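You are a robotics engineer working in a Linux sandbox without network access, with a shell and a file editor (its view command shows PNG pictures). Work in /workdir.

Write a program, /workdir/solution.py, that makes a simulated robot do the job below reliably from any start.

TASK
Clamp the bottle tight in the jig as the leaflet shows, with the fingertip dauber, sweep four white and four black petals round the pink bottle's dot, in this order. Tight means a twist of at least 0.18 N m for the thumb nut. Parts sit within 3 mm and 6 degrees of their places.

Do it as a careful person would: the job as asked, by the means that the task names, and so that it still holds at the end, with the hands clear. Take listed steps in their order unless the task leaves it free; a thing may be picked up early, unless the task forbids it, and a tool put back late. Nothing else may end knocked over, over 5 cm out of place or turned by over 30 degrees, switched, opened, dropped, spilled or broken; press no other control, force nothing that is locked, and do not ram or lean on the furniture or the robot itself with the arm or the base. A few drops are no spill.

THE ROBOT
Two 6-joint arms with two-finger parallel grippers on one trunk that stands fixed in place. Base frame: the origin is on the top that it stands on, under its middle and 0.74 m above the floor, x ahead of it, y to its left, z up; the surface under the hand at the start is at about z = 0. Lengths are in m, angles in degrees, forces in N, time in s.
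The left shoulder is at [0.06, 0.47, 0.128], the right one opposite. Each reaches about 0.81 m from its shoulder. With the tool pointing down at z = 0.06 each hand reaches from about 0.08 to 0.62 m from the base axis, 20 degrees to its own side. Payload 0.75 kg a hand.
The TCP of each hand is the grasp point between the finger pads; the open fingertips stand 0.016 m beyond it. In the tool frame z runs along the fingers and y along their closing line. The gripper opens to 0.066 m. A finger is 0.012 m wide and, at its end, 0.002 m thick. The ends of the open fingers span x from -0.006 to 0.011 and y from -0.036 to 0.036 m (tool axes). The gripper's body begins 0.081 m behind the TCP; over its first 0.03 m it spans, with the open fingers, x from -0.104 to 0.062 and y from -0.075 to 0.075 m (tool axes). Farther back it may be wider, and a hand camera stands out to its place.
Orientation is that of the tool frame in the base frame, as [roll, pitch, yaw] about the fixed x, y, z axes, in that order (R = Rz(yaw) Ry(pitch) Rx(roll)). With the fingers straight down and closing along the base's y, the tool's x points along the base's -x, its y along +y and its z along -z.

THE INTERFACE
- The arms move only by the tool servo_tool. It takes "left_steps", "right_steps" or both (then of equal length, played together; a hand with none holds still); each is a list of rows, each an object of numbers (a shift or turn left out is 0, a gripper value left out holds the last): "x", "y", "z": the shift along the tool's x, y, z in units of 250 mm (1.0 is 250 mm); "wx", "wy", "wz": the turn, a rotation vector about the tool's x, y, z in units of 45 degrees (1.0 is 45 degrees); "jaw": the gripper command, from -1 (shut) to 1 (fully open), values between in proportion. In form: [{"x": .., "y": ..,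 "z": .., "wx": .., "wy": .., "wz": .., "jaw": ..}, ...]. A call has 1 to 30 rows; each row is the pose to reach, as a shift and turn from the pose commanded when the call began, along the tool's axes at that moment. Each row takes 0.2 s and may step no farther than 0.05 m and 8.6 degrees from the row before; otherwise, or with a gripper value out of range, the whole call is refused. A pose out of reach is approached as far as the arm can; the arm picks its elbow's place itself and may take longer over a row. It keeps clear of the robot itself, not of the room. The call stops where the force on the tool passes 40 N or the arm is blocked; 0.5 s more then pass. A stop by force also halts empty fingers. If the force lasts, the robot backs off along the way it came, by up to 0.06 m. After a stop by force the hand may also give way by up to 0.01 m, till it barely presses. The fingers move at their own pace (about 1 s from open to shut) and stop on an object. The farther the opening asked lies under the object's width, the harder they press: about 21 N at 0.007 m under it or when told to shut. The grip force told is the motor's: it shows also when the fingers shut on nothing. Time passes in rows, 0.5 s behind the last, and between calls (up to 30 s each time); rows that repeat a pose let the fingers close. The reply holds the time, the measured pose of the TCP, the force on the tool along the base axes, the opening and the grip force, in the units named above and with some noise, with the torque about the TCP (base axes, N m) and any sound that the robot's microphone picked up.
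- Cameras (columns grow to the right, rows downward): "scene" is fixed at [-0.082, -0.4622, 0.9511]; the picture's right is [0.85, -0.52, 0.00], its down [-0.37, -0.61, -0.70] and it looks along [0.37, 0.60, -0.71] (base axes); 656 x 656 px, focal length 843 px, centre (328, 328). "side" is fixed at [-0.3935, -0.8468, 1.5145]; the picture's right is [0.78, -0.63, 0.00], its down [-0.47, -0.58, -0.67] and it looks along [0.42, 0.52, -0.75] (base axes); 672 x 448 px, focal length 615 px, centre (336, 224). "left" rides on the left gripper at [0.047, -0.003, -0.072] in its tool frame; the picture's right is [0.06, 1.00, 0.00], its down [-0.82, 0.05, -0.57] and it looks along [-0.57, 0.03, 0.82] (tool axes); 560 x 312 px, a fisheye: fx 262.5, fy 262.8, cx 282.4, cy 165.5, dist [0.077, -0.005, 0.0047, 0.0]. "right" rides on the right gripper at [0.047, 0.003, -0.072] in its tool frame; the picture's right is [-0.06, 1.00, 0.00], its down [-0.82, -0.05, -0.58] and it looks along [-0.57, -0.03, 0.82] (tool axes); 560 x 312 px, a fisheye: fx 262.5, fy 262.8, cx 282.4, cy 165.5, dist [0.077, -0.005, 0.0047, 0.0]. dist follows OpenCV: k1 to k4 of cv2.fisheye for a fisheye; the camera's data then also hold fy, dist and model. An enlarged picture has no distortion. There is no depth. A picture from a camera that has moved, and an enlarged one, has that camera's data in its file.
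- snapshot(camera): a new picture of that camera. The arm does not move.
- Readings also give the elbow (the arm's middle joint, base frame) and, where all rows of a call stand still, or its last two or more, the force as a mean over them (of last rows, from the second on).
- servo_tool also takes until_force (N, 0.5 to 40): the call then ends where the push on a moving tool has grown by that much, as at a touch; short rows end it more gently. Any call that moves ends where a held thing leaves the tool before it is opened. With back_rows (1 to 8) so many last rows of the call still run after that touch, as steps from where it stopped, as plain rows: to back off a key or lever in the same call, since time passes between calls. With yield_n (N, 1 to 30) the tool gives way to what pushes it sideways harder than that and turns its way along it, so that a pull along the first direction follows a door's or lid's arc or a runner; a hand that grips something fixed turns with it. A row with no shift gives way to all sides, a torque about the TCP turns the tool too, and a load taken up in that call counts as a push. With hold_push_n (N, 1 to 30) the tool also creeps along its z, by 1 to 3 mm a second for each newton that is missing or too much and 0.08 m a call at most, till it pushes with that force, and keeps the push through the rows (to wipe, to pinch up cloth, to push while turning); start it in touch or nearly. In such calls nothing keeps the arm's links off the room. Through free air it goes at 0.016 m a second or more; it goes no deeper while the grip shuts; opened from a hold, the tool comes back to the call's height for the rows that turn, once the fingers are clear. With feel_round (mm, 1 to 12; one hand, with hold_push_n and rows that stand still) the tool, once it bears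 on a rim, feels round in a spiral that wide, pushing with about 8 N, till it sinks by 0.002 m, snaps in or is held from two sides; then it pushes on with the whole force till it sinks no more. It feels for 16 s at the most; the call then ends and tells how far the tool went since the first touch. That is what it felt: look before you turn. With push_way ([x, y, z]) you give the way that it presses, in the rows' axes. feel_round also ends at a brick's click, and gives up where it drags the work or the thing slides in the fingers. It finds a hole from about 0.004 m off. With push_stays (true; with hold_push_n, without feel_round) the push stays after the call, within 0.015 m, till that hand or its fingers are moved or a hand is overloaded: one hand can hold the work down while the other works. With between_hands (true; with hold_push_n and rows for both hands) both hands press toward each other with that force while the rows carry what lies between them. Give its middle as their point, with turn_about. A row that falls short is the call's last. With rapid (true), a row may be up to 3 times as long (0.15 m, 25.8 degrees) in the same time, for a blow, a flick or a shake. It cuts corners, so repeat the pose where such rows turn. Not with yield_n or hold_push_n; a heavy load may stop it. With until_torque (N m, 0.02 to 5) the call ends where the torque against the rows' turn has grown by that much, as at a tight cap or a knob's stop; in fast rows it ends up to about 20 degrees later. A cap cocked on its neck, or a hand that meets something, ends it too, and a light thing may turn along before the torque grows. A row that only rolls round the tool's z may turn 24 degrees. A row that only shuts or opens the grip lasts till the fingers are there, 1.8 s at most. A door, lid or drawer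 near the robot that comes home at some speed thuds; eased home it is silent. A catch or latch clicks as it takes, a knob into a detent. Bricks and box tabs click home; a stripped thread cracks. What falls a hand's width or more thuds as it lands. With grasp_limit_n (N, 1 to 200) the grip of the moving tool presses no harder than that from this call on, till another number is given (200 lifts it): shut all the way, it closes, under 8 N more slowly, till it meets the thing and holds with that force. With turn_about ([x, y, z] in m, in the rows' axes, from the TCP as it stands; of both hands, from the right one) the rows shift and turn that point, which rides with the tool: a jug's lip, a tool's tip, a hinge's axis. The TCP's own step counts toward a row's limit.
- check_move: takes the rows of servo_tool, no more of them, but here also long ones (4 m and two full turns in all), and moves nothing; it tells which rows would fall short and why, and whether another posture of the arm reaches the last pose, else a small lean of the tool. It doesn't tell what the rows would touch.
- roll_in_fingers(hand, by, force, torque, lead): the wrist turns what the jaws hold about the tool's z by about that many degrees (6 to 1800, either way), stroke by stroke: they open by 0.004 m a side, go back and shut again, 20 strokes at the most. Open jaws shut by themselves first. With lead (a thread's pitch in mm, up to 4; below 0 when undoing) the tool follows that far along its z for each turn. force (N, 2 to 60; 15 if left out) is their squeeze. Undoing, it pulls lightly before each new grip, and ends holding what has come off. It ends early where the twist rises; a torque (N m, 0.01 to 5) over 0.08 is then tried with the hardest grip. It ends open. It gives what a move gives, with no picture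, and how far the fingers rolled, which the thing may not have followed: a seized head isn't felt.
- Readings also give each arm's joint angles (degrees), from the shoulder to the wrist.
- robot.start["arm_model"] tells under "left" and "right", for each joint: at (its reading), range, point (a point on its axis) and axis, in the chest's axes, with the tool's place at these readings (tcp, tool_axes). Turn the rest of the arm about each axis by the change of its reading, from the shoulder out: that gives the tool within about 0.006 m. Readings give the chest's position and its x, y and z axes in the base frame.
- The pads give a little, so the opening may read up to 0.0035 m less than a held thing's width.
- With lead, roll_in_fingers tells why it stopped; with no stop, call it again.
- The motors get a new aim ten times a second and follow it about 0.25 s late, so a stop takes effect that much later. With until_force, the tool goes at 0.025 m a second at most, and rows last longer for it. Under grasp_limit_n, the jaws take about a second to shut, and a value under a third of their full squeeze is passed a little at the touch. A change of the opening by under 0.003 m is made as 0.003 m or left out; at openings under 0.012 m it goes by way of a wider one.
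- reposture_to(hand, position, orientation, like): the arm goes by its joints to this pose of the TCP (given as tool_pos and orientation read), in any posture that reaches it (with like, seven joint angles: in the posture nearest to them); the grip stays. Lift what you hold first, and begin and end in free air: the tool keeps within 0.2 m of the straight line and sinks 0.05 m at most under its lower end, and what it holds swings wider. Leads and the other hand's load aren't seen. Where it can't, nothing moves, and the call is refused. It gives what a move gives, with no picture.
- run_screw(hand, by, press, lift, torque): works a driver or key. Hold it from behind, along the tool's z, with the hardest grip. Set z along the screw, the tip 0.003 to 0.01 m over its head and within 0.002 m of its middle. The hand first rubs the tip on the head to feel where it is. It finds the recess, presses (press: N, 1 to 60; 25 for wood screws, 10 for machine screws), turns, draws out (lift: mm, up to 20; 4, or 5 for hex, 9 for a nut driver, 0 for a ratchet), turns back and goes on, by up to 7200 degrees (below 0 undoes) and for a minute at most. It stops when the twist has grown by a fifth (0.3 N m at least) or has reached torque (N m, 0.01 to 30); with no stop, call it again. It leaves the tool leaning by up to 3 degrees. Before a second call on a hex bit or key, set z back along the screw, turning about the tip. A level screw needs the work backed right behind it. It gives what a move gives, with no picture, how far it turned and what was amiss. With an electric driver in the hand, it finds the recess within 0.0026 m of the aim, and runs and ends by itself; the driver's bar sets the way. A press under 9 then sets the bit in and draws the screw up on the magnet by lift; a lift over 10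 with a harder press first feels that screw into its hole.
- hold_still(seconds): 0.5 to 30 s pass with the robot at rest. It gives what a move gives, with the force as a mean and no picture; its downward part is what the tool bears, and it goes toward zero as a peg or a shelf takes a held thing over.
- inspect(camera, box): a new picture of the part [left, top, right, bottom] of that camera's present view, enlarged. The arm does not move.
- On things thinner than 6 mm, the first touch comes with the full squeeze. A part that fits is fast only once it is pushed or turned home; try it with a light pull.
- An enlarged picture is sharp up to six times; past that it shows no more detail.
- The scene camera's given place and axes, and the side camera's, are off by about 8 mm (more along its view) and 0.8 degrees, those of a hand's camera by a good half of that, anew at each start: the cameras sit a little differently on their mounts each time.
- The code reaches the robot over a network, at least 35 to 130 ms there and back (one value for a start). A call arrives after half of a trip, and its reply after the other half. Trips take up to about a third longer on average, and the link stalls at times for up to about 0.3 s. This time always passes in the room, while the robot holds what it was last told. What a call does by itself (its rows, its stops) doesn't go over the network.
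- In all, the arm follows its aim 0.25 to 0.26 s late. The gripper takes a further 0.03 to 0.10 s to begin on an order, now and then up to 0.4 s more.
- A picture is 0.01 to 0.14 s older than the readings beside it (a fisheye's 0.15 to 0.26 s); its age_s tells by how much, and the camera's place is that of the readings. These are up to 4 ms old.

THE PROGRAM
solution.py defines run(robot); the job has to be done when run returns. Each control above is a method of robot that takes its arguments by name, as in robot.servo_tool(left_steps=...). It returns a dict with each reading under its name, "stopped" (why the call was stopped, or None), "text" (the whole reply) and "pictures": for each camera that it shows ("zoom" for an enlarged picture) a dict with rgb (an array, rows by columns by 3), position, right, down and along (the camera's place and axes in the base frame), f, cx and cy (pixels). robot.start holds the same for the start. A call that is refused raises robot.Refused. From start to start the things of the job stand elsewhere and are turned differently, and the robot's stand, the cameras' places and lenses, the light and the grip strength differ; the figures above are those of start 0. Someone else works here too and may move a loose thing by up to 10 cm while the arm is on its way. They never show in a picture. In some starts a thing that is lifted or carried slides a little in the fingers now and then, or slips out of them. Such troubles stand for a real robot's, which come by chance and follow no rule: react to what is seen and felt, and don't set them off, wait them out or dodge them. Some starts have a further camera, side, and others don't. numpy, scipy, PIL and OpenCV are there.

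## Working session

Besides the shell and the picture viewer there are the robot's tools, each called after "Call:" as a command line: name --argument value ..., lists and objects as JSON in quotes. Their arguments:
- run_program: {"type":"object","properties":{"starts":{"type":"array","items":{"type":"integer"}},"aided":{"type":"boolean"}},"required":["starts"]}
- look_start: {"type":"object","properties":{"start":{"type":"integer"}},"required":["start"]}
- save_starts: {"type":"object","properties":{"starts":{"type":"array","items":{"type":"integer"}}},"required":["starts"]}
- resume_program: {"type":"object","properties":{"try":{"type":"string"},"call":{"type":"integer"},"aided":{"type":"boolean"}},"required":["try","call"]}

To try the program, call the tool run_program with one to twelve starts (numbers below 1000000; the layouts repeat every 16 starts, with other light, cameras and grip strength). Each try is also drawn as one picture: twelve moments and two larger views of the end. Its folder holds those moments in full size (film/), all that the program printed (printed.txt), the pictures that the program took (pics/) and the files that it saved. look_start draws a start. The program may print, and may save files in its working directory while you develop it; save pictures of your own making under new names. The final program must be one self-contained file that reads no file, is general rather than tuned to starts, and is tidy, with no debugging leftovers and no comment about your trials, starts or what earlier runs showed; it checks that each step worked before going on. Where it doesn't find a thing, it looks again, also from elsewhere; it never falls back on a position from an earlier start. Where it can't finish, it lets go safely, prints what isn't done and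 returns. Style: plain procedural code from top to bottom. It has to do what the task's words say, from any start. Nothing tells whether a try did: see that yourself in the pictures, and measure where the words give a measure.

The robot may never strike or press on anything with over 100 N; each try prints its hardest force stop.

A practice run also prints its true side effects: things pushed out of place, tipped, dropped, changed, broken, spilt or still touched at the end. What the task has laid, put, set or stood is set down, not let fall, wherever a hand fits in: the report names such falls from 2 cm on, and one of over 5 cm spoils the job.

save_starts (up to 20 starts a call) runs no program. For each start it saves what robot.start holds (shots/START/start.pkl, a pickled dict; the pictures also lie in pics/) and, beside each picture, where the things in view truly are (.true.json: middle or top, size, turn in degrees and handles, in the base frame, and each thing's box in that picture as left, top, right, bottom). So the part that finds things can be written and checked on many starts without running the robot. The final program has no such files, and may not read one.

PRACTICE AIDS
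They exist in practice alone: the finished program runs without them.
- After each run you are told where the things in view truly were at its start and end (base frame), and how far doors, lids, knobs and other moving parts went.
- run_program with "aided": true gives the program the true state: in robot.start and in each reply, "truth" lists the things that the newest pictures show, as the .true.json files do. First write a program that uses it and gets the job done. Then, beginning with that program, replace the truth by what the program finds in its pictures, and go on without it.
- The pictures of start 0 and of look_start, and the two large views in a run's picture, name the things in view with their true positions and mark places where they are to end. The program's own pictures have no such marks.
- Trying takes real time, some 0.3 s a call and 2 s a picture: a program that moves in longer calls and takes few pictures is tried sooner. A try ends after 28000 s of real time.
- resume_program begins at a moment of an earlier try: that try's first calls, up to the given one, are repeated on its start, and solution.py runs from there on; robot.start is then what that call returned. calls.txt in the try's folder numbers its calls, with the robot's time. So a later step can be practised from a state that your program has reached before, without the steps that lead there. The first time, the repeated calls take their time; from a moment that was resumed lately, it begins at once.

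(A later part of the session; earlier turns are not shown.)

View /tmp/m.png

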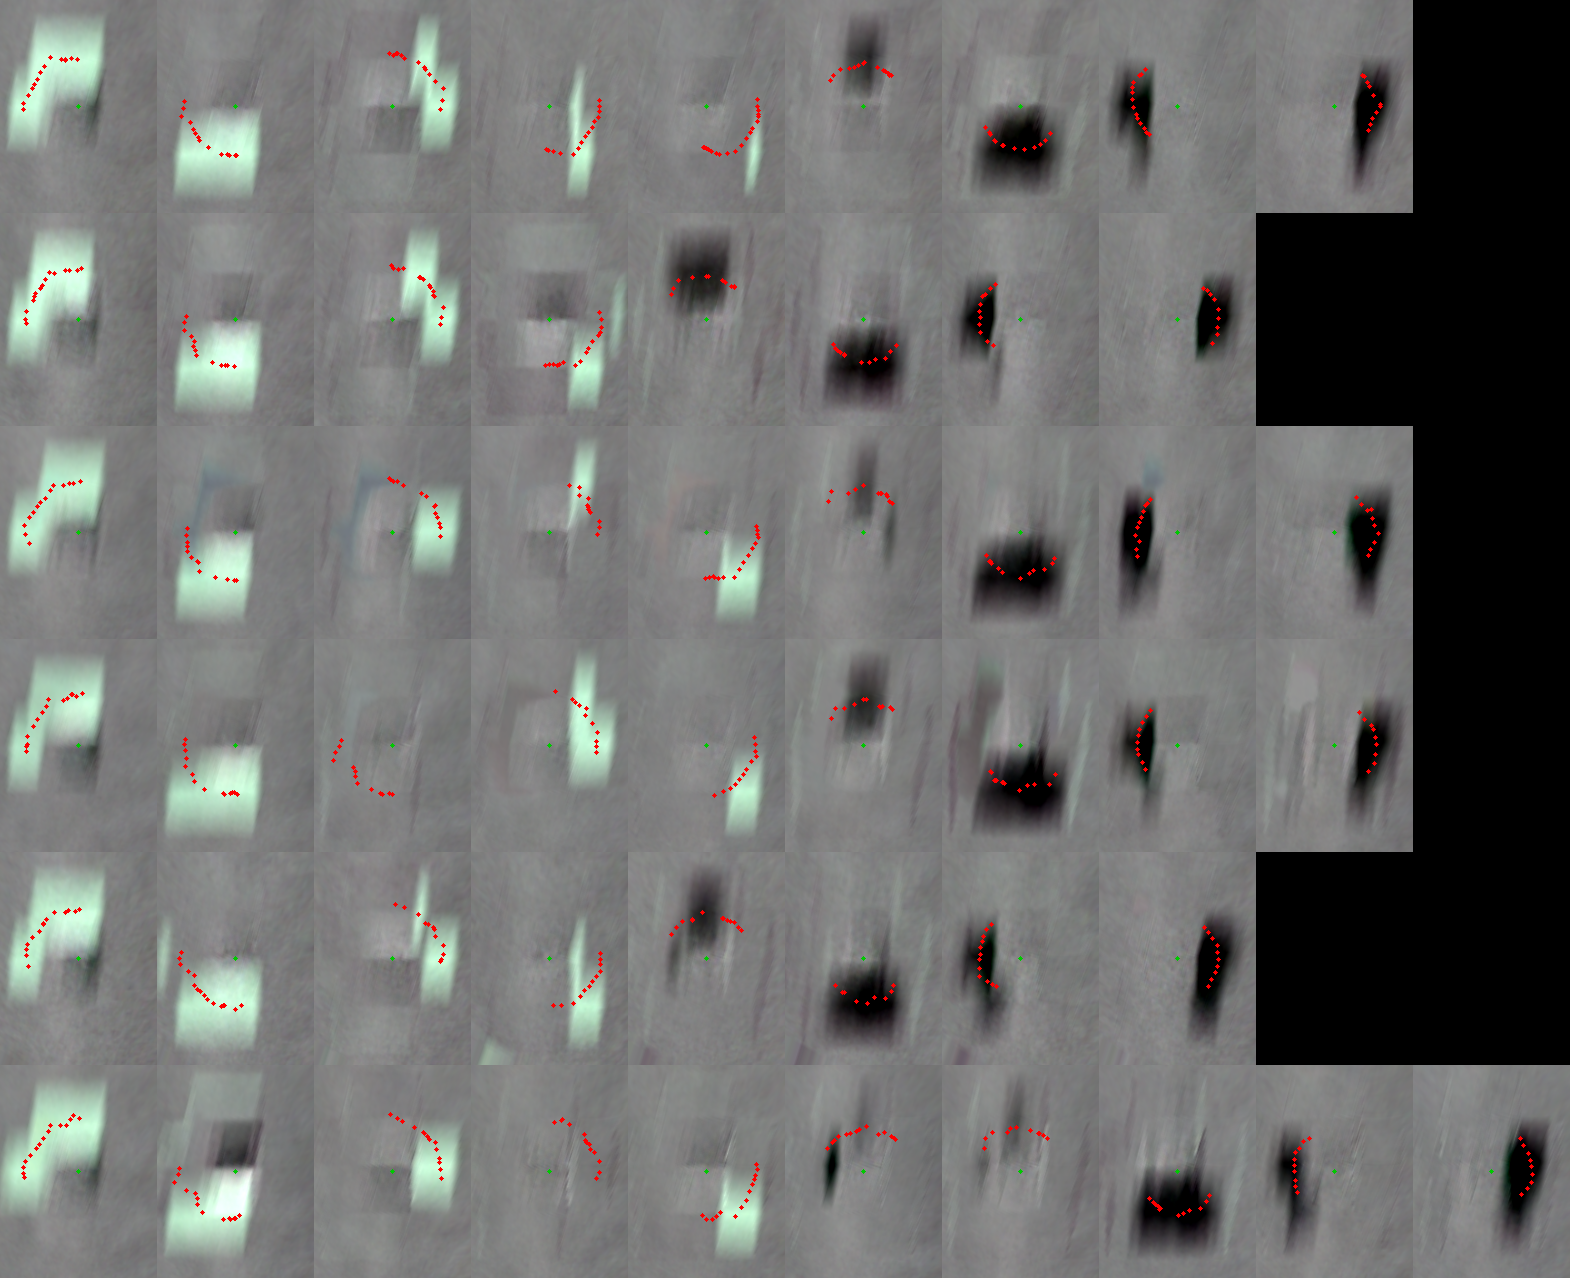

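```bash
cd /workdir; ls; wc -l src/*; cat build.sh; diff -r src /tmp/src_053 && echo same
```

```text
__pycache__
build.sh
dev.py
dev_hooks.py
dev_vis.py
last.sh
mont.py
pics
runs
shots
solution.py
src
start0
step.sh
sum.sh
tools
zs.py
    68 src/a_geom.py
   209 src/b_shapes.py
   282 src/c_vision.py
   197 src/d_arm.py
   144 src/e_plan.py
   115 src/f_look.py
    95 src/g_find.py
   237 src/g_survey.py
   491 src/h_handle.py
    88 src/i_nuts.py
   280 src/j_paint.py
   133 src/k_main.py
  2339 total
#!/bin/bash
# build.sh main.py : development build
cat src/[a-y]_*.py dev_hooks.py "$@" > solution.py && python3 -m py_compile solution.py
same
```

```bash
cd /workdir; cat src/j_paint.py src/k_main.py
```

```text
# ---------------------------------------------------------------- the dauber

DAUBER_GRIP = grip_pose(0, 38, -28)
DAUBER_SEAT = (0, 0, 4 * MM)    # where its tip stands in the block


def facing(arm, point):
    """The upright dauber's pose with its tip at a point, turned so that the hand leans toward the arm's foot."""
    return pose(point) @ turn("z", np.arctan2(*(arm["foot"] - point)[1::-1]) / DEG)


def take_dauber(arm, room):
    """Draws the dauber out of its block, which is found under it."""
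    dauber = loose(room, HANDLE)[0]
    holder = {**placed(HOLDER["shape"], shift(*dauber["pose"][:2, 3])), "kind": HOLDER}
    set_opening(arm, 34, 4)
    travel(arm, room, facing(arm, dauber["pose"][:3, 3]) @ shift(0.04, 0, 0.03) @ DAUBER_GRIP)
    for way, mm, degrees in (((0.015, 0, 0.005), 6, 25), ((0, 0, 0), 2, 2)):
        view = snapshot(arm)
        if not sight_part(arm, room, holder, view, mm, degrees):
            raise Failed("the dauber's block is not where it was")
        dauber["pose"] = upright = facing(arm, carry(holder["pose"], DAUBER_SEAT))
        if not sight_part(arm, room, dauber, view, 1, 0, 3):
            raise Failed("the dauber is not seen in its block")
        dauber["pose"] = upright
        glide(arm, facing(arm, dauber["pose"][:3, 3]) @ shift(*way) @ DAUBER_GRIP, 10)
    settle(arm, facing(arm, dauber["pose"][:3, 3]) @ DAUBER_GRIP, (1, 1, 1.5), 1.0)
    arm["grip"] = inv(hand_pose(arm)) @ dauber["pose"]
    set_opening(arm, 0, 3)
    debug("closed", arm["opening"])
    if not 11 < arm["opening"] < 20:
        raise Failed("the fingers missed the dauber")
    room["parts"] = [part for part in room["parts"] if part["kind"] is not HOLDER] + [holder]
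    dauber.update(kind=DAUBER, shape=DAUBER["shape"])
    arm["load"] = dauber
    glide(arm, shift(z=0.05) @ hand_pose(arm), 6)
    sight_load(arm, room, snapshot(arm))


def come_to_holder(arm, room, holder):
    """Brings the held dauber over its block, which is searched for if it is not where it was."""
    for attempt in range(2):
        if attempt:
            views = look_round(arm, room, FAR_FAN)
            near = np.linalg.norm(level(0) - holder["pose"][:3, 3], axis=-1) < 0.15
            holder["pose"] = find_flat(views, holder["shape"], near & open_table(arm, room))
            refine(views, holder, [])
        travel(arm, room, shift(z=0.055) @ facing(arm, carry(holder["pose"], DAUBER_SEAT)) @ inv(arm["grip"]))
        if sight_part(arm, room, holder, snapshot(arm), 6, 25, rise=1):
            return
    raise Failed("the dauber's block is not found")


def put_dauber_back(arm, room):
    """Stands the dauber in its block, without pushing: the fit is close and the block is light."""
    if not arm["load"]:
        take_dauber(arm, room)
    dauber, holder = arm["load"], loose(room, HOLDER)[0]
    come_to_holder(arm, room, holder)
    for _ in range(4):
        for height, mm in ((42, 6), (36, 2)):
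            view = snapshot(arm)
            sight_load(arm, room, view)
            if not sight_part(arm, room, holder, view, mm, mm):
                raise Failed("the dauber's block is not where it was")
            place = facing(arm, carry(holder["pose"], DAUBER_SEAT))
            settle(arm, shift(z=height * MM) @ place, (0.8, 0.8, 2), 0.7, point=arm["grip"])
        ease_down(arm, place, 18)
        if off_place(arm, place)[2] < 6 * MM:
            break
        glide(arm, shift(z=0.045 - off_place(arm, place)[2]) @ hand_pose(arm), 6)
    else:
        raise Failed("the dauber does not go into its block")
    let_go(arm, 19)
    dauber.update(kind=HANDLE, shape=HANDLE["shape"], pose=place)
    look_at_seated(arm, room, dauber)
    if np.linalg.norm(dauber["pose"][:3, 3] - place[:3, 3]) > 7 * MM:
        raise Failed("the dauber does not stand in its block")


# ---------------------------------------------------------------- painting

BALL = shift(z=6 * MM)         # the middle of the dauber's round tip
BODY = 35.8 * MM               # the bottle's radius
TOUCH = 2.0 * MM               # how far the tip's command lies under what it touches, for a good newton
FRICTION = 0.7
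GIVE = np.array([[0.4, 0, -0.25], [0, 2.85, 0], [-0.25, 0, 1]])    # the arm's relative give: inward, sideways, upward


def ball(arm):
    return (hand_pose(arm) @ arm["grip"] @ BALL)[:3, 3]


def round_dot(dot, along, across, above=0.0):
    """Points over the bottle's side, from their distances along its surface from the dot."""
    angle = np.asarray(across) / BODY
    return carry(dot, np.stack([along + 0 * angle, (BODY + above) * np.sin(angle), (BODY + above) * np.cos(angle) - BODY], -1))


def creep(arm, point, elbow=0.4):
    """Sends the tip's command to a point and tilts the hand so that the elbow opens by at least so many degrees.

    The joints then keep sliding the same way and their friction stays the same, so that the
    command's lead over the tip tells how hard it presses. Returns that lead.
    """
    aim, held = arm["aim"], inv(arm["grip"] @ BALL)
    inward = unit((arm["foot"] - aim[:3, 3]) * [1, 1, 0])
    tilted = Rotation.from_rotvec(np.outer([0, 1], np.cross(inward, [0, 0, DEG]))).as_matrix() @ aim[:3, :3]
    angles = [angles_for(arm, T @ held) for T in (aim, pose(point, tilted[0]), pose(point, tilted[1]))]
    if any(each is None for each in angles):
        raise Failed("the dauber's way is out of reach")
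    before, level, leaning = angles
    tilt = max((before[2] - elbow - level[2]) / (leaning[2] - level[2]), 0.2)
    tools = forward(arm, np.array([before, level + tilt * (leaning - level)]))[0]
    play(arm, [row(to_vector(inv(tools[0]) @ tools[1]))])
    arm["aim"] = true_pose(arm, level + tilt * (leaning - level)) @ inv(held)
    return arm["aim"][:3, 3] - ball(arm)


def touch_down(arm, point, doubt):
    """Sets the tip's middle lightly down on a point whose height is known within doubt.

    Returns the lead that the command has in free air.
    """
    above = facing(arm, point) @ shift(0.008, 0, doubt + 0.013) @ turn("y", 9)
    settle(arm, above, (3, 3, 2), 1.5, point=arm["grip"] @ BALL)
    arm["aim"] = hand_pose(arm) @ arm["grip"] @ BALL
    leads = [creep(arm, arm["aim"][:3, 3] - 0.004 * above[:3, 0], 2.0) for _ in range(2)][1:]
    for height in (6, 4, 2, 0):
        lead = np.r_[np.mean(leads[-2:], 0)[:2], np.mean(leads, 0)[2]]
        leads.append(creep(arm, point + lead + [0, 0, doubt + height * MM]))
    debug("leads", np.array(leads)[:, 2] / MM)
    lead, stalled = np.mean(leads[-4:], 0), False
    while ball(arm)[2] > point[2] - doubt - 2 * MM:
        height = ball(arm)[2]
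        creep(arm, np.r_[point[:2], height - (2 if stalled else 1) * TOUCH] + lead)
        debug("   down", (ball(arm) - point) / MM, (arm["aim"][:3, 3] - ball(arm) - lead) / MM)
        if stalled and height - ball(arm)[2] < 0.8 * MM:
            return lead
        stalled = height - ball(arm)[2] < 0.8 * MM
    raise Failed("the dauber's tip meets nothing")


def sweep(arm, dot, radius, start, end, press):
    """Sweeps one petal, an arc round the dot. The arm is soft sideways: its command must run ahead by what it gives."""
    def arc(angle):
        place = radius * np.cos(angle * DEG), radius * np.sin(angle * DEG)
        point = round_dot(dot, *place, 6 * MM)
        return point, unit(point - round_dot(dot, *place))

    point, normal = arc(start)
    lead, axes = touch_down(arm, point, 3 * MM), facing(arm, point)[:3, :3]
    sunk = (ball(arm) - point) @ normal / normal[2]
    stride, angle, extra = np.sign(end - start) * 2.2 * MM / radius / DEG, start, np.zeros(3)
    for _ in range(40):
        if (end - angle) / stride < 0.3:
            glide(arm, shift(z=0.03) @ hand_pose(arm), 15)
            return
        point, normal = arc(angle + stride)
        way = arc(angle + 1.4 * stride)[0] - ball(arm)
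        way = unit(way - (way @ normal) * normal)
        push = FRICTION * way - normal
        ahead = axes @ (GIVE @ axes.T @ (press * push / -push[2]) + [0, 0.8 * MM * way @ axes[:, 1], 0])
        now = creep(arm, point + lead + ahead + extra + [0, 0, sunk])
        miss = point - ball(arm)
        height = -miss @ normal / normal[2]
        sunk = max(min(sunk, (sunk + height) / 2), height - TOUCH / 2)
        extra += 0.4 * (miss + [0, 0, height]) * [1, 1, 0]
        local = carry(inv(dot), ball(arm))
        across = BODY * np.arctan2(local[1], local[2] + BODY)
        angle += wrap(np.arctan2(across, local[0]) / DEG - angle)
        debug("  r %.1f a %.0f h %.1f" % (np.hypot(local[0], across) / MM, angle, height / MM), "extra", extra @ axes / MM, "lead", (now - lead) @ axes / MM)
        if np.linalg.norm(now - lead) > 0.02 or np.linalg.norm(miss) > 0.008:
            break
    raise Failed("the dauber does not get along its petal")


def look_past_dauber(arm, room, point, aside=0.04):
    """A view of a point from beside it, in which the dauber is measured afresh."""
    travel(arm, room, facing(arm, point) @ shift(0.04, aside, 0.05) @ DAUBER_GRIP)
    view = snapshot(arm)
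    for _ in range(2):
        sight_load(arm, room, view)
    sight_jig(arm, room, view)
    return with_tones(arm, view)


def tip_paint(arm, view):
    """The paint that shows on the dauber's tip, or None."""
    spots = np.array(list(product((2.5, 4), (-2, 0, 2), (2, 3)))) * MM
    light, _, yellow = np.median(sample(view["tones"], project(view, carry(inv(arm["mount"]) @ arm["grip"], spots))), 0)
    debug("tip", light, yellow)
    return "black" if light < -0.52 else "white" if yellow < -0.1 else None


def sight_paints(arm, room):
    """Finds the blobs on the palette afresh: from either side of it, else from high above."""
    middle = (room["paints"]["white"] + room["paints"]["black"]) / 2
    for aside in (0.065, -0.065, None):
        views = [look_past_dauber(arm, room, middle + [0, 0, 0.01], aside)] if aside else look_round(arm, room, FAR_FAN)
        record("pal", arm, views[0], grip=arm["grip"])
        paints = find_paints(views, middle, 0.13)
        if paints:
            room["paints"] = paints
            return
    raise Failed("the palette is not found")


def dip(arm, room, paint):
    """Loads the dauber's tip from a blob on the palette."""
    sight_paints(arm, room)
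    point = room["paints"][paint] + [0, 0, 8 * MM]
    travel(arm, room, facing(arm, point) @ shift(0.008, 0, 0.03) @ inv(arm["grip"]))
    touch_down(arm, point, 5 * MM)
    debug("dip", (ball(arm) - point) / MM)
    glide(arm, shift(z=0.04) @ hand_pose(arm), 15)


def unrolled(view, dot, reach):
    """The bottle's side round a dot, in cells of half a millimetre: distances along and across, tones and what is shown."""
    along, across = np.meshgrid(*[np.arange(-half, half, 0.5 * MM) for half in reach])
    return (along, across, *shown_at(view, view["tones"], round_dot(dot, along, across)))


def sight_dot(view, dot, reach):
    """The dot's frame, from the darkest spot on the bottle within reach (along, across) of a guess; None if there is none."""
    along, across, tones, shown = unrolled(view, dot, np.array(reach) + 0.012)
    light = tones[..., 0]
    dark = (cv2.GaussianBlur(light, (0, 0), 14) - cv2.GaussianBlur(light, (0, 0), 4)) * (cv2.erode(np.uint8(shown), np.ones((25, 25))) > 0)
    dark *= (np.abs(along) < reach[0]) & (np.abs(across) < reach[1])
    spot = np.array([along.flat[dark.argmax()], across.flat[dark.argmax()]])
    if dark.max() < 0.1:
        return None
    for _ in range(3):
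        near = np.hypot(along - spot[0], across - spot[1]) < 9 * MM
        weight = (np.percentile(light[near], 80) - 0.1 - light).clip(0) * near
        spot = np.array([(weight * along).sum(), (weight * across).sum()]) / weight.sum()
    debug("dot by", spot / MM, "darkness", dark.max())
    return dot @ shift(spot[0], 0, -BODY) @ turn("x", -spot[1] / BODY / DEG) @ shift(z=BODY)


def find_dot(arm, room):
    """Finds the dot on the bottle's upper side, from one side of it or else from the other."""
    guess = room["jig"]["pose"] @ shift(0, -0.055, AXIS * MM + BODY) @ turn("z", 90)
    for aside in (0.04, -0.04):
        view = look_past_dauber(arm, room, guess[:3, 3], aside)
        record("d", arm, view, dot=guess, grip=arm["grip"])
        room["dot"] = sight_dot(view, guess, (0.03, 0.022))
        if room["dot"] is not None:
            debug("DOT", where(room, room["dot"]))
            return
    raise Failed("the bottle's dot is not found")


def paint_petal(arm, room, paint, radius, start, end, press):
    """Dips the dauber, sees that its tip has taken the paint, and sweeps a petal. Returns whether both its halves show."""
    if not arm["load"]:
        take_dauber(arm, room)
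    if room["dot"] is None:
        find_dot(arm, room)
    dip(arm, room, paint)
    dot = room["dot"]
    before = look_past_dauber(arm, room, dot[:3, 3])
    record("w", arm, before, dot=dot, grip=arm["grip"])
    if tip_paint(arm, before) != paint:
        raise Failed("the dauber has not taken the %s paint" % paint)
    glide(arm, facing(arm, dot[:3, 3]) @ shift(0.02, 0, 0.03) @ inv(arm["grip"]))
    sweep(arm, dot, radius * MM, start, end, press * TOUCH)
    after = look_past_dauber(arm, room, dot[:3, 3])
    record("w", arm, after, dot=dot, grip=arm["grip"])

    def change(distance, angles):
        line = round_dot(dot, distance * MM * np.cos(angles * DEG), distance * MM * np.sin(angles * DEG))[None]
        return (shown_at(after, after["tones"], line)[0] - shown_at(before, before["tones"], line)[0])[0]

    on_petal = change(radius, start + (end - start) * np.array([2, 3, 5, 6]) / 8)
    light, red, _ = (on_petal - np.median(change(32, np.arange(0, 360, 15)), 0)).T
    debug("petal change", light, red)
    return (red if paint == "white" else light).reshape(2, 2).min(1).max() < -0.06

# ---------------------------------------------------------------- the job

# For each arm: where it looks from, and what it looks for.
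DUTIES = {"left": (NEAR_FAN + FAR_FAN[::-1], ((BOTTLE, 1), (STOP, 2), (SADDLE, 2), (BAR, 1), (REST, 1), (NUT, 2))),
          "right": (FAR_FAN, ((HANDLE, 1),))}
# Petals: the paint, the distance from the dot in mm, and the angles at which the arc starts and ends.
PETALS = [("white", 15.8, *ends) for ends in ((-5, 95), (185, 85), (5, -95), (175, 275))]
PETALS += [("black", 13.3, *ends) for ends in ((-50, 50), (130, 230), (140, 40), (220, 320))]


def get_clear(arm, room):
    """After a failed step: finds out whether the hand still holds its part, and draws it away from the work."""
    note(arm, arm["robot"].hold_still(seconds=1.0))
    if arm["load"] and arm["opening"] < EMPTY:
        lost, arm["load"] = arm["load"], None
        astray = np.linalg.norm((hand_pose(arm) @ arm["grip"] - lost["pose"])[:2, 3]) > 0.02
        if lost["kind"] is DAUBER or (astray and lost["kind"] is not BOTTLE):
            forget(room, lost)
    if arm["load"]:
        glide(arm, shift(z=0.015) @ hand_pose(arm), 5)
        sight_load(arm, room, snapshot(arm))
    else:
        set_opening(arm, max(arm["opening"] + 10, 30), 3)
        if hand_pose(arm)[2, 3] < 0.17:
            glide(arm, hand_pose(arm) @ shift(z=-0.03), 8)
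    rise_clear(arm, room)


def persist(arm, room, step, *arguments):
    """Does a step; where it fails, gets clear, looks over the table again and starts it anew."""
    for attempt in range(6):
        try:
            if attempt:
                get_clear(arm, room)
                if not arm["load"] and room["walls"]:
                    find_loose(arm, room, *DUTIES[arm["side"]], upset=True)
            mark(step, arguments, attempt)
            return step(arm, room, *arguments)
        except Failed as failure:
            print("Trouble:", failure)
            trouble = failure
    raise trouble


def put_down(arm, room):
    """Ends an arm's work safely: stands whatever it holds on the table, and goes home."""
    get_clear(arm, room)
    if arm["load"]:
        if arm["load"]["kind"] is DAUBER:
            put_dauber_back(arm, room)
        elif arm["load"]["kind"] is BOTTLE:
            lay_bottle(arm, room)
        else:
            set_aside(arm, room)
    go_home(arm, room)


def survey(left, right, room):
    """Calibrates both arms on the jig, and finds the walls, the rack and the loose parts."""
    persist(right, room, calibrate_on_jig)
    views = persist(right, room, look_round, DUTIES["right"][0])
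    persist(right, room, go_home)
    persist(left, room, calibrate_on_jig)
    left_views = persist(left, room, look_round, DUTIES["left"][0])
    room["walls"] = find_walls(left_views + views)
    room["racks"] = find_rack(left, room, left_views)
    persist(left, room, find_loose, *DUTIES["left"], left_views)


def find_tools(arm, room):
    """Finds the dauber and the paints on the palette."""
    views = find_loose(arm, room, *DUTIES["right"])
    room["paints"] = find_paints(views, arm["foot"] + [0.35, 0.2, 0], 0.35)
    if not room["paints"]:
        room["paints"] = find_paints(look_round(arm, room, FAR_FAN, -10), arm["foot"] + [0.35, 0.2, 0], 0.35)
    if not room["paints"]:
        raise Failed("the palette is not found")


def run(robot):
    robot = Counter(robot)
    left, right = new_arm(robot, "left"), new_arm(robot, "right")
    room = {"jig": None, "racks": [], "parts": [], "walls": [], "paints": None, "dot": None}
    STATE.update(robot=robot, left=left, right=right, room=room)
    to_do = ["saddles", "end stops", "neck rest", "bottle", "clamp bar", "thumb nuts", "white petals", "black petals",
             "dauber back in its block"]
    arm = None
    try:
        room["jig"] = find_jig(robot)
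        survey(left, right, room)
        arm = left
        for y in (-105, -15):
            persist(arm, room, fit_part, SADDLE, (0, y, SLOT_FLOOR), 12)
        to_do.remove("saddles")
        for y in (-154, 154):
            persist(arm, room, fit_part, STOP, (0, y, SLOT_FLOOR), 12)
        to_do.remove("end stops")
        persist(arm, room, fit_part, REST, (0, 90, PLATE), 105)
        to_do.remove("neck rest")
        persist(arm, room, fit_bottle)
        to_do.remove("bottle")
        persist(arm, room, fit_part, BAR, (0, 90, 92), 31)
        to_do.remove("clamp bar")
        nuts = []
        for x, y in STUDS[::-1]:
            nuts.append(persist(arm, room, fit_part, NUT, (x, y, 113), 10))
            persist(arm, room, fasten, nuts[-1])
        persist(arm, room, fasten, nuts[0])
        to_do.remove("thumb nuts")
        persist(arm, room, go_home)

        arm = right
        persist(arm, room, find_tools)
        for paint in ("white", "black"):
            for petal in PETALS:
                if petal[0] == paint and not any(persist(arm, room, paint_petal, *petal, press) for press in (1.25, 1.6)):
                    print("A %s petal is swept, but hardly shows." % paint)
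            to_do.remove(paint + " petals")
        persist(arm, room, put_dauber_back)
        to_do.remove("dauber back in its block")
        persist(arm, room, go_home)
        print("The bottle is clamped and the petals are painted.")
    except Failed as failure:
        print("Stopped: %s. Not done: %s." % (failure, ", ".join(to_do) or "going home"))
        for _ in range(3 if arm else 0):
            try:
                put_down(arm, room)
                break
            except Failed as further:
                print("Trouble:", further)
    finally:
        finish(robot)
```

```bash
cd /workdir; cat src/a_geom.py src/f_look.py; cat dev_hooks.py tools/common.py; cat /tmp/x4.py
```

```text
from functools import cache
from heapq import heappop, heappush
from itertools import product

import cv2
import numpy as np
from scipy.ndimage import grey_opening, median_filter
from scipy.optimize import least_squares
from scipy.spatial import ConvexHull
from scipy.spatial.transform import Rotation

MM = 0.001
DEG = np.pi / 180


# ---------------------------------------------------------------- poses (4 x 4 matrices)

def pose(p=(0, 0, 0), R=np.eye(3)):
    T = np.eye(4)
    T[:3, :3], T[:3, 3] = R, p
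    return T


def shift(x=0.0, y=0.0, z=0.0):
    return pose((x, y, z))


def turn(axis, degrees):
    return pose(R=Rotation.from_euler(axis, degrees, degrees=True).as_matrix())


def inv(T):
    return pose(-T[:3, :3].T @ T[:3, 3], T[:3, :3].T)


def carry(T, points):
    return np.asarray(points) @ T[:3, :3].T + T[:3, 3]


def from_vector(v):
    return pose(v[:3], Rotation.from_rotvec(v[3:]).as_matrix())


def to_vector(T):
    return np.r_[T[:3, 3], Rotation.from_matrix(T[:3, :3]).as_rotvec()]


def unit(v):
    return v / np.maximum(np.linalg.norm(v, axis=-1, keepdims=True), 1e-12)


def heading(T):
    return np.arctan2(T[1, 0], T[0, 0]) / DEG


def lean_of(T):
    """The angle between a frame's z and straight down."""
    return np.arccos(np.clip(-T[2, 2], -1, 1)) / DEG


def wrap(degrees, period=360):
    return (degrees + period / 2) % period - period / 2


def spread(mm, degrees):
    """Six standard deviations of a pose, from millimetres and degrees (one figure or three each)."""
    return np.r_[np.ones(3) * mm * MM, np.ones(3) * degrees * DEG]


# ---------------------------------------------------------------- looking with a hand's camera

def finger_edges(opening):
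    """The edges of the two fingers that the hand's camera sees, in the tool's frame."""
    lines = (((8.9, -0.1, 15.5), (-1, -0.1, 15.5), 0.6), ((-1, -0.1, 15.5), (-14, 3.5, -20), 1.5),
             ((8.9, 1.8, 15.5), (15.2, 15.6, -16), 1.5))
    return [stroke(*[(x, side * (opening / 2 + y), z) for x, y, z in (a, b)], pitch)
            for side in (1, -1) for a, b, pitch in lines]


def snapshot(arm):
    return prepare(arm["robot"].snapshot(camera=arm["side"])["pictures"][arm["side"]])


def enlarged(arm, wide, points, margin=12):
    """An enlarged picture of the part of the hand camera's view that holds these points."""
    pixels = project(wide, carry(inv(hand_pose(arm) @ arm["mount"]), points))
    rows, columns = wide["rgb"].shape[:2]
    low, high = (np.clip(end, 0, [columns, rows]) for end in (pixels.min(0), pixels.max(0)))
    half = np.clip((high - low).max() / 2 + margin, 50, 150)
    middle = np.clip((low + high) / 2, half, [columns - half, rows - half])
    box = [int(value) for value in np.r_[middle - half, middle + half]]
    return prepare(arm["robot"].inspect(camera=arm["side"], box=box)["pictures"]["zoom"])


def own_blockers(arm, tool):
    """What hides the view from the hand itself: the fingers, and what they hold."""
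    blockers = [placed(shape([], finger_solids(arm["opening"], 1.0)), tool)]
    if arm["load"]:
        blockers.append(placed(arm["load"]["shape"], tool @ arm["grip"]))
    return blockers


def find_mount(arm):
    """Finds the camera's place on the hand from how it sees the open and half-open fingers."""
    told = None
    for opening in (FULL_OPENING, 36.0, FULL_OPENING):
        set_opening(arm, opening, 4)
        wide = snapshot(arm)
        fingers = placed(shape(finger_edges(arm["opening"]), []), np.eye(4))
        if told is None:
            told, doubt = inv(arm["read"]) @ wide["told"], np.diag(spread(np.array([4, 4, 6]), 0.35) ** 2)
            A = transfer(told)
            arm["mount"] = inv(search(wide, told, fingers, [], A @ doubt @ A.T, 5000)) @ told
            arm["mount"] = pose(fit([wide], arm["mount"], [fingers], doubt=doubt)[:3, 3], told[:3, :3])
        near = enlarged(arm, wide, carry(hand_pose(arm), fingers["shape"]["edges"][:, :3]), 0)
        arm["mount"] = fit([wide, near], arm["mount"], [fingers], doubt=doubt, reaches=(4, 3, 2, 2))
        doubt = wide["doubt"] + np.diag(spread(0.2, 0.05) ** 2)
    if fingers["match"] < 0.6:
        raise Failed("the %s camera does not make out its fingers" % arm["side"])


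def camera_doubt(arm):
    A = transfer(inv(arm["mount"]))
    return A @ pose_doubt(arm) @ A.T


def sight_jig(arm, room, view, wide_search=False):
    """Finds the tool's true pose from the jig's edges, and adds it to the arm's calibration."""
    jig, tool = room["jig"], hand_pose(arm)
    camera, doubt = tool @ arm["mount"], camera_doubt(arm)
    others = [part for part in room["parts"] if part is not arm["load"]]
    if wide_search:
        A = transfer(inv(jig["pose"]) @ camera)
        seen = search(view, camera, jig, own_blockers(arm, tool) + others, A @ doubt @ A.T, 4000)
        camera = jig["pose"] @ inv(seen) @ camera
    camera = fit([view], camera, [jig], own_blockers(arm, camera @ inv(arm["mount"])) + others, 4 * doubt, (5, 3, 2, 2))
    debug("jig match %.2f of %d" % (jig["match"], jig["count"]), to_vector(inv(tool) @ camera @ inv(arm["mount"])) / spread(1, 1))
    if jig["match"] < 0.75 or jig["count"] < (200 if wide_search else 60):
        return False
    A = transfer(arm["mount"])
    weight = np.linalg.cholesky(np.linalg.inv(A @ view["doubt"] @ A.T + np.diag(spread(0.5, 0.25) ** 2))).T
    arm["sightings"].append((arm["angles"], arm["read"], camera @ inv(arm["mount"]), weight))
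    calibrate(arm)
    correct(arm, camera @ inv(arm["mount"]))
    return True


def sight_load(arm, room, view):
    """Finds how the held part sits between the fingers, in which it may have slid and swivelled."""
    blockers = own_blockers(arm, np.eye(4))[:1] + [placed(thing["shape"], inv(hand_pose(arm)) @ thing["pose"])
                                                   for thing in obstacles(arm, room)]
    guesses = [placed(arm["load"]["shape"], arm["grip"], mm, degrees, inv(arm["grip"]) @ TIPS)
               for mm, degrees in (((2.5, 0.7, 2.5), (1.5, 5, 1.5)), ((6, 1.5, 6), (10, 20, 4)), ((10, 1.5, 10), (10, 45, 4)))]
    load = locate(view, arm["mount"], guesses[:2], blockers)
    if load["match"] < 0.6:
        load = locate(view, arm["mount"], guesses[2:], blockers)
    debug("load match %.2f of %d" % (load["match"], load["count"]), gap(TIPS, load["pose"] @ inv(arm["grip"]) @ TIPS))
    keep("load", view, arm["mount"], [load], blockers)
    if load["match"] < 0.6 or arm["opening"] < EMPTY:
        raise Failed("the %s has slipped in the fingers" % arm["load"]["kind"]["name"])
    arm["grip"] = load["pose"]


def sight_part(arm, room, part, view, mm=6.0, degrees=5.0, tilt=0.7, rise=3.0, askew=False):
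    """Finds a part near where it was last seen: tilted as it was or, with askew, perhaps not. Returns whether it is there."""
    tool = hand_pose(arm)
    blockers = own_blockers(arm, tool) + obstacles(arm, room, part)
    tilt, room_axes = 4.0 if has_fallen(part) else tilt, pose(R=part["pose"][:3, :3].T)
    guesses = [placed(part["shape"], part["pose"], (mm, mm, rise), (tilt, tilt, degrees), room_axes),
               placed(part["shape"], part["pose"], 8, 7)]
    seen = locate(view, tool @ arm["mount"], guesses[:1 + askew], blockers)
    debug(part["kind"]["name"], "match %.2f of %d" % (seen["match"], seen["count"]), gap(part["pose"], seen["pose"]))
    keep("part", view, tool @ arm["mount"], [seen], blockers)
    if seen["match"] > 0.65:
        part["pose"] = seen["pose"]
    return seen["match"] > 0.65


def aimed(arm, point, distance, yaw, lean=0.0, ahead=-16.0):
    """A tool pose that shows a point at this distance, so many degrees off the camera's axis."""
    R = (turn("z", yaw) @ turn("y", lean) @ DOWN)[:3, :3]
    sight = arm["mount"][:3, :3] @ [0, np.sin(ahead * DEG), np.cos(ahead * DEG)]
    return pose(np.asarray(point) - R @ (arm["mount"][:3, 3] + distance * sight), R)

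import pickle
np.set_printoptions(precision=2,suppress=True,linewidth=200)
TRACE=[];RECORDS=[];KEPT=[0]
import builtins,os
def print(*a,flush=True):
    if os.getcwd()=='/workdir': return builtins.print(*a,flush=True)
    with open('log.txt','a') as f: builtins.print(*a,file=f)
def debug(*a): print(*a)
def show(v): return np.r_[v[:3]/MM,v[3:]/DEG]
def gap(A,B): return show(to_vector(inv(A)@B))
def draw(view,camera,things,blockers=(),scale=2,col=(255,0,0)):
    im=cv2.resize(view['rgb'],None,fx=scale,fy=scale,interpolation=cv2.INTER_CUBIC)
    for t in things:
        e=visible_edges(view,camera,t,list(things)+list(blockers))
        if not len(e): continue
        px,n=traces(view,inv(camera)@t['pose'],e)
        o,s=nearest_steps(view,px,n,2,t["shape"].get("tint"))
        for p,oo,ss in zip((px+0.5)*scale-0.5,o,s):
            cv2.circle(im,(int(round(p[0]*16)),int(round(p[1]*16))),12,(0,255,0) if abs(oo)<1.2 and ss>0.055 else col,-1,cv2.LINE_AA,4)
    return im
def keep(name,view,camera,things,blockers=()):
    KEPT[0]+=1
    cv2.imwrite('k%03d_%s.jpg'%(KEPT[0],name),draw(view,camera,things,blockers,2 if view.get('model')=='fisheye' else 1)[...,::-1])
    print('   [k%03d]'%KEPT[0])
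def record(name,arm,view,**more):
    RECORDS.append(dict(name=name,side=arm['side'],view={k:x for k,x in view.items() if k not in("image","tones","open","blockers")},tool=hand_pose(arm),mount=arm['mount'],angles=arm['angles'],read=arm['read'],opening=arm['opening'],errors=arm['errors'],**more))
def dump():
    pickle.dump(RECORDS,open('records.pkl','wb'));np.savetxt('trace.txt',np.array(TRACE),'%.2f')
class Counter:
    def __init__(s,r): s.r=r; s.n=0; s.start=r.start; s.Refused=r.Refused
    def __getattr__(s,k):
        f=getattr(s.r,k)
        def g(**kw):
            s.n+=1; return f(**kw)
        return g
def save_state(name,robot,**state):
    def strip(o):
        return {k:(None if k in('robot','reply') else v) for k,v in o.items()} if isinstance(o,dict) and 'robot' in o else o
    pickle.dump({'n':robot.n,**{k:strip(v) for k,v in state.items()}},open('state_%s.pkl'%name,'wb'))
    print('STATE',name,'after call',robot.n,flush=True)
def load_state(path,robot):
    st=pickle.load(open(path,'rb'));kinds={k['name']:k for k in(SADDLE,STOP,REST,BOTTLE,BAR,NUT,HOLDER,HANDLE)}
    robot.n=st.get('n',273)
    for v in st.values():
        if isinstance(v,dict) and 'robot' in v: v['robot']=robot;note(v,robot.hold_still(seconds=0.5))
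    for p in st['room']['parts']:
        p['kind']=kinds.get(p['kind']['name'],p['kind']);p['shape']=p['kind']['shape']
    return st
def refresh(room):
    room['jig']['shape']=jig_shape()
    for f in room['fixtures']+room['walls']: f['shape'].setdefault('tint',None)
STATE={}
def mark(step,arguments,attempt):
    robot=STATE['robot'];k=STATE['k']=STATE.get('k',0)+1
    name=step.__name__+''.join(' '+(a['name'] if isinstance(a,dict) and 'name' in a else str(a) if isinstance(a,(str,int,float)) or (isinstance(a,tuple) and not isinstance(a[0],tuple)) else '') for a in arguments)
    print('=====',k,name,'attempt',attempt,'call',robot.n,'t',max(STATE[s]['reply']['t'] for s in('left','right')))
    def strip(o): return {k:(None if k in('robot','reply') else v) for k,v in o.items()}
    pickle.dump({'n':robot.n,'left':strip(STATE['left']),'right':strip(STATE['right']),'room':STATE['room']},open('state_%02d.pkl'%k,'wb'))
def finish(robot):
    print('===== END call',robot.n,'t',max(STATE[s]['reply']['t'] for s in('left','right')));dump()
def resume(robot,path):
    robot=Counter(robot);st=pickle.load(open(path,'rb'))
    kinds={(k['name'],len(k['skin'])):k for k in(SADDLE,STOP,REST,BOTTLE,BAR,NUT,HOLDER,HANDLE,DAUBER)}
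    robot.n=st['n']
    for s in('left','right'): st[s]['robot']=robot
    reply=robot.hold_still(seconds=0.5)
    for s in('left','right'): note(st[s],reply)
    for p in st['room']['parts']:
        p['kind']=kinds.get((p['kind']['name'],len(p['kind']['skin'])),NUT);p['shape']=p['kind']['shape']
    for t in [st['room']['jig']]: t.setdefault('doubt',np.zeros((6,6)))
    STATE.update(robot=robot,left=st['left'],right=st['right'],room=st['room'])
    return robot,st['left'],st['right'],st['room']

NAMES={'bottle saddle':SADDLE,'end stop':STOP,'neck rest':REST,'clamp bar':BAR,'thumb nut':NUT,'pink bottle':BOTTLE}
TRUE_JIG=shift(0.275,0.11)
def truth_room(robot,room):
    F=room['jig']['pose']@inv(TRUE_JIG)
    room['parts']=[]
    for t in robot.start['truth']:
        if t['name'] in NAMES:
            k=NAMES[t['name']]
            T=shift(t['centre'][0],t['centre'][1],t['foot_top_z'][0])@turn('z',t['yaw']+90) if k is not BOTTLE else shift(*t['centre'])@turn('z',-90)
            room['parts'].append({**placed(k['shape'],F@T),'kind':k})
    room['fixtures']=[room['jig'],placed(rack_shape(),F@shift(0.43,0.41))]
    room['walls']=[placed(shape([],[block((-600,900),(622,900),(-10,900)),block((-600,900),(575,900),(250,900)),solid([(x,y,z) for x,z in((530,0),(610,270),(900,0),(900,270)) for y in(-600,340)]),solid([(x,y,z) for x,z in((580,0),(630,270),(900,0),(900,270)) for y in(340,700)])]),F)]
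def survey_views(arm,room):
    for bearing,radius,lean in((-2,0.27,25),(-22,0.27,25),(-42,0.27,25),(-62,0.27,25),(-82,0.27,25),(-50,0.42,10),(-28,0.42,10),(-5,0.40,10)):
        T=pose(arm['foot']+arm['errors'][10:]*MM)@turn('z',bearing)@shift(radius,0,0.25)@turn('y',lean)@DOWN
        travel(arm,room,T); record('survey',arm,snapshot(arm))
def where(room,T): return gap(room['jig']['pose'],T)
def truth(robot,name,camera='side'):
    if 'truth' not in robot.start: return
    p=robot.snapshot(camera=camera if camera in robot.start['pictures'] else 'scene');print('   TRUTH',[(t['centre'],t['yaw'],t['tilt']) for t in p['truth'] if name in t['name'] and (name!='nut' or t['centre'][2]>.02)])

def run(robot):
    robot,left,right,room=resume(robot,'/workdir/runs/046_start23/state_08.pkl')
    room['walls'][0]['shape']['solids'].append(solid([(x, y, z) for x, z in ((70, -10), (70, 90), (0, 400), (-300, -10), (-300, 400)) for y in (-70, 70)]))
    room['parts']=[p for p in room['parts'] if not covers(room['jig'],p['pose'][:3,3],0)]
    try:
        find_loose(left,room,*DUTIES['left'],upset=True)
        for y in (-105, -15):
            persist(left, room, fit_part, SADDLE, (0, y, SLOT_FLOOR), 12)
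    except Failed as f: print('Stopped',f)
    finally: finish(robot)
```

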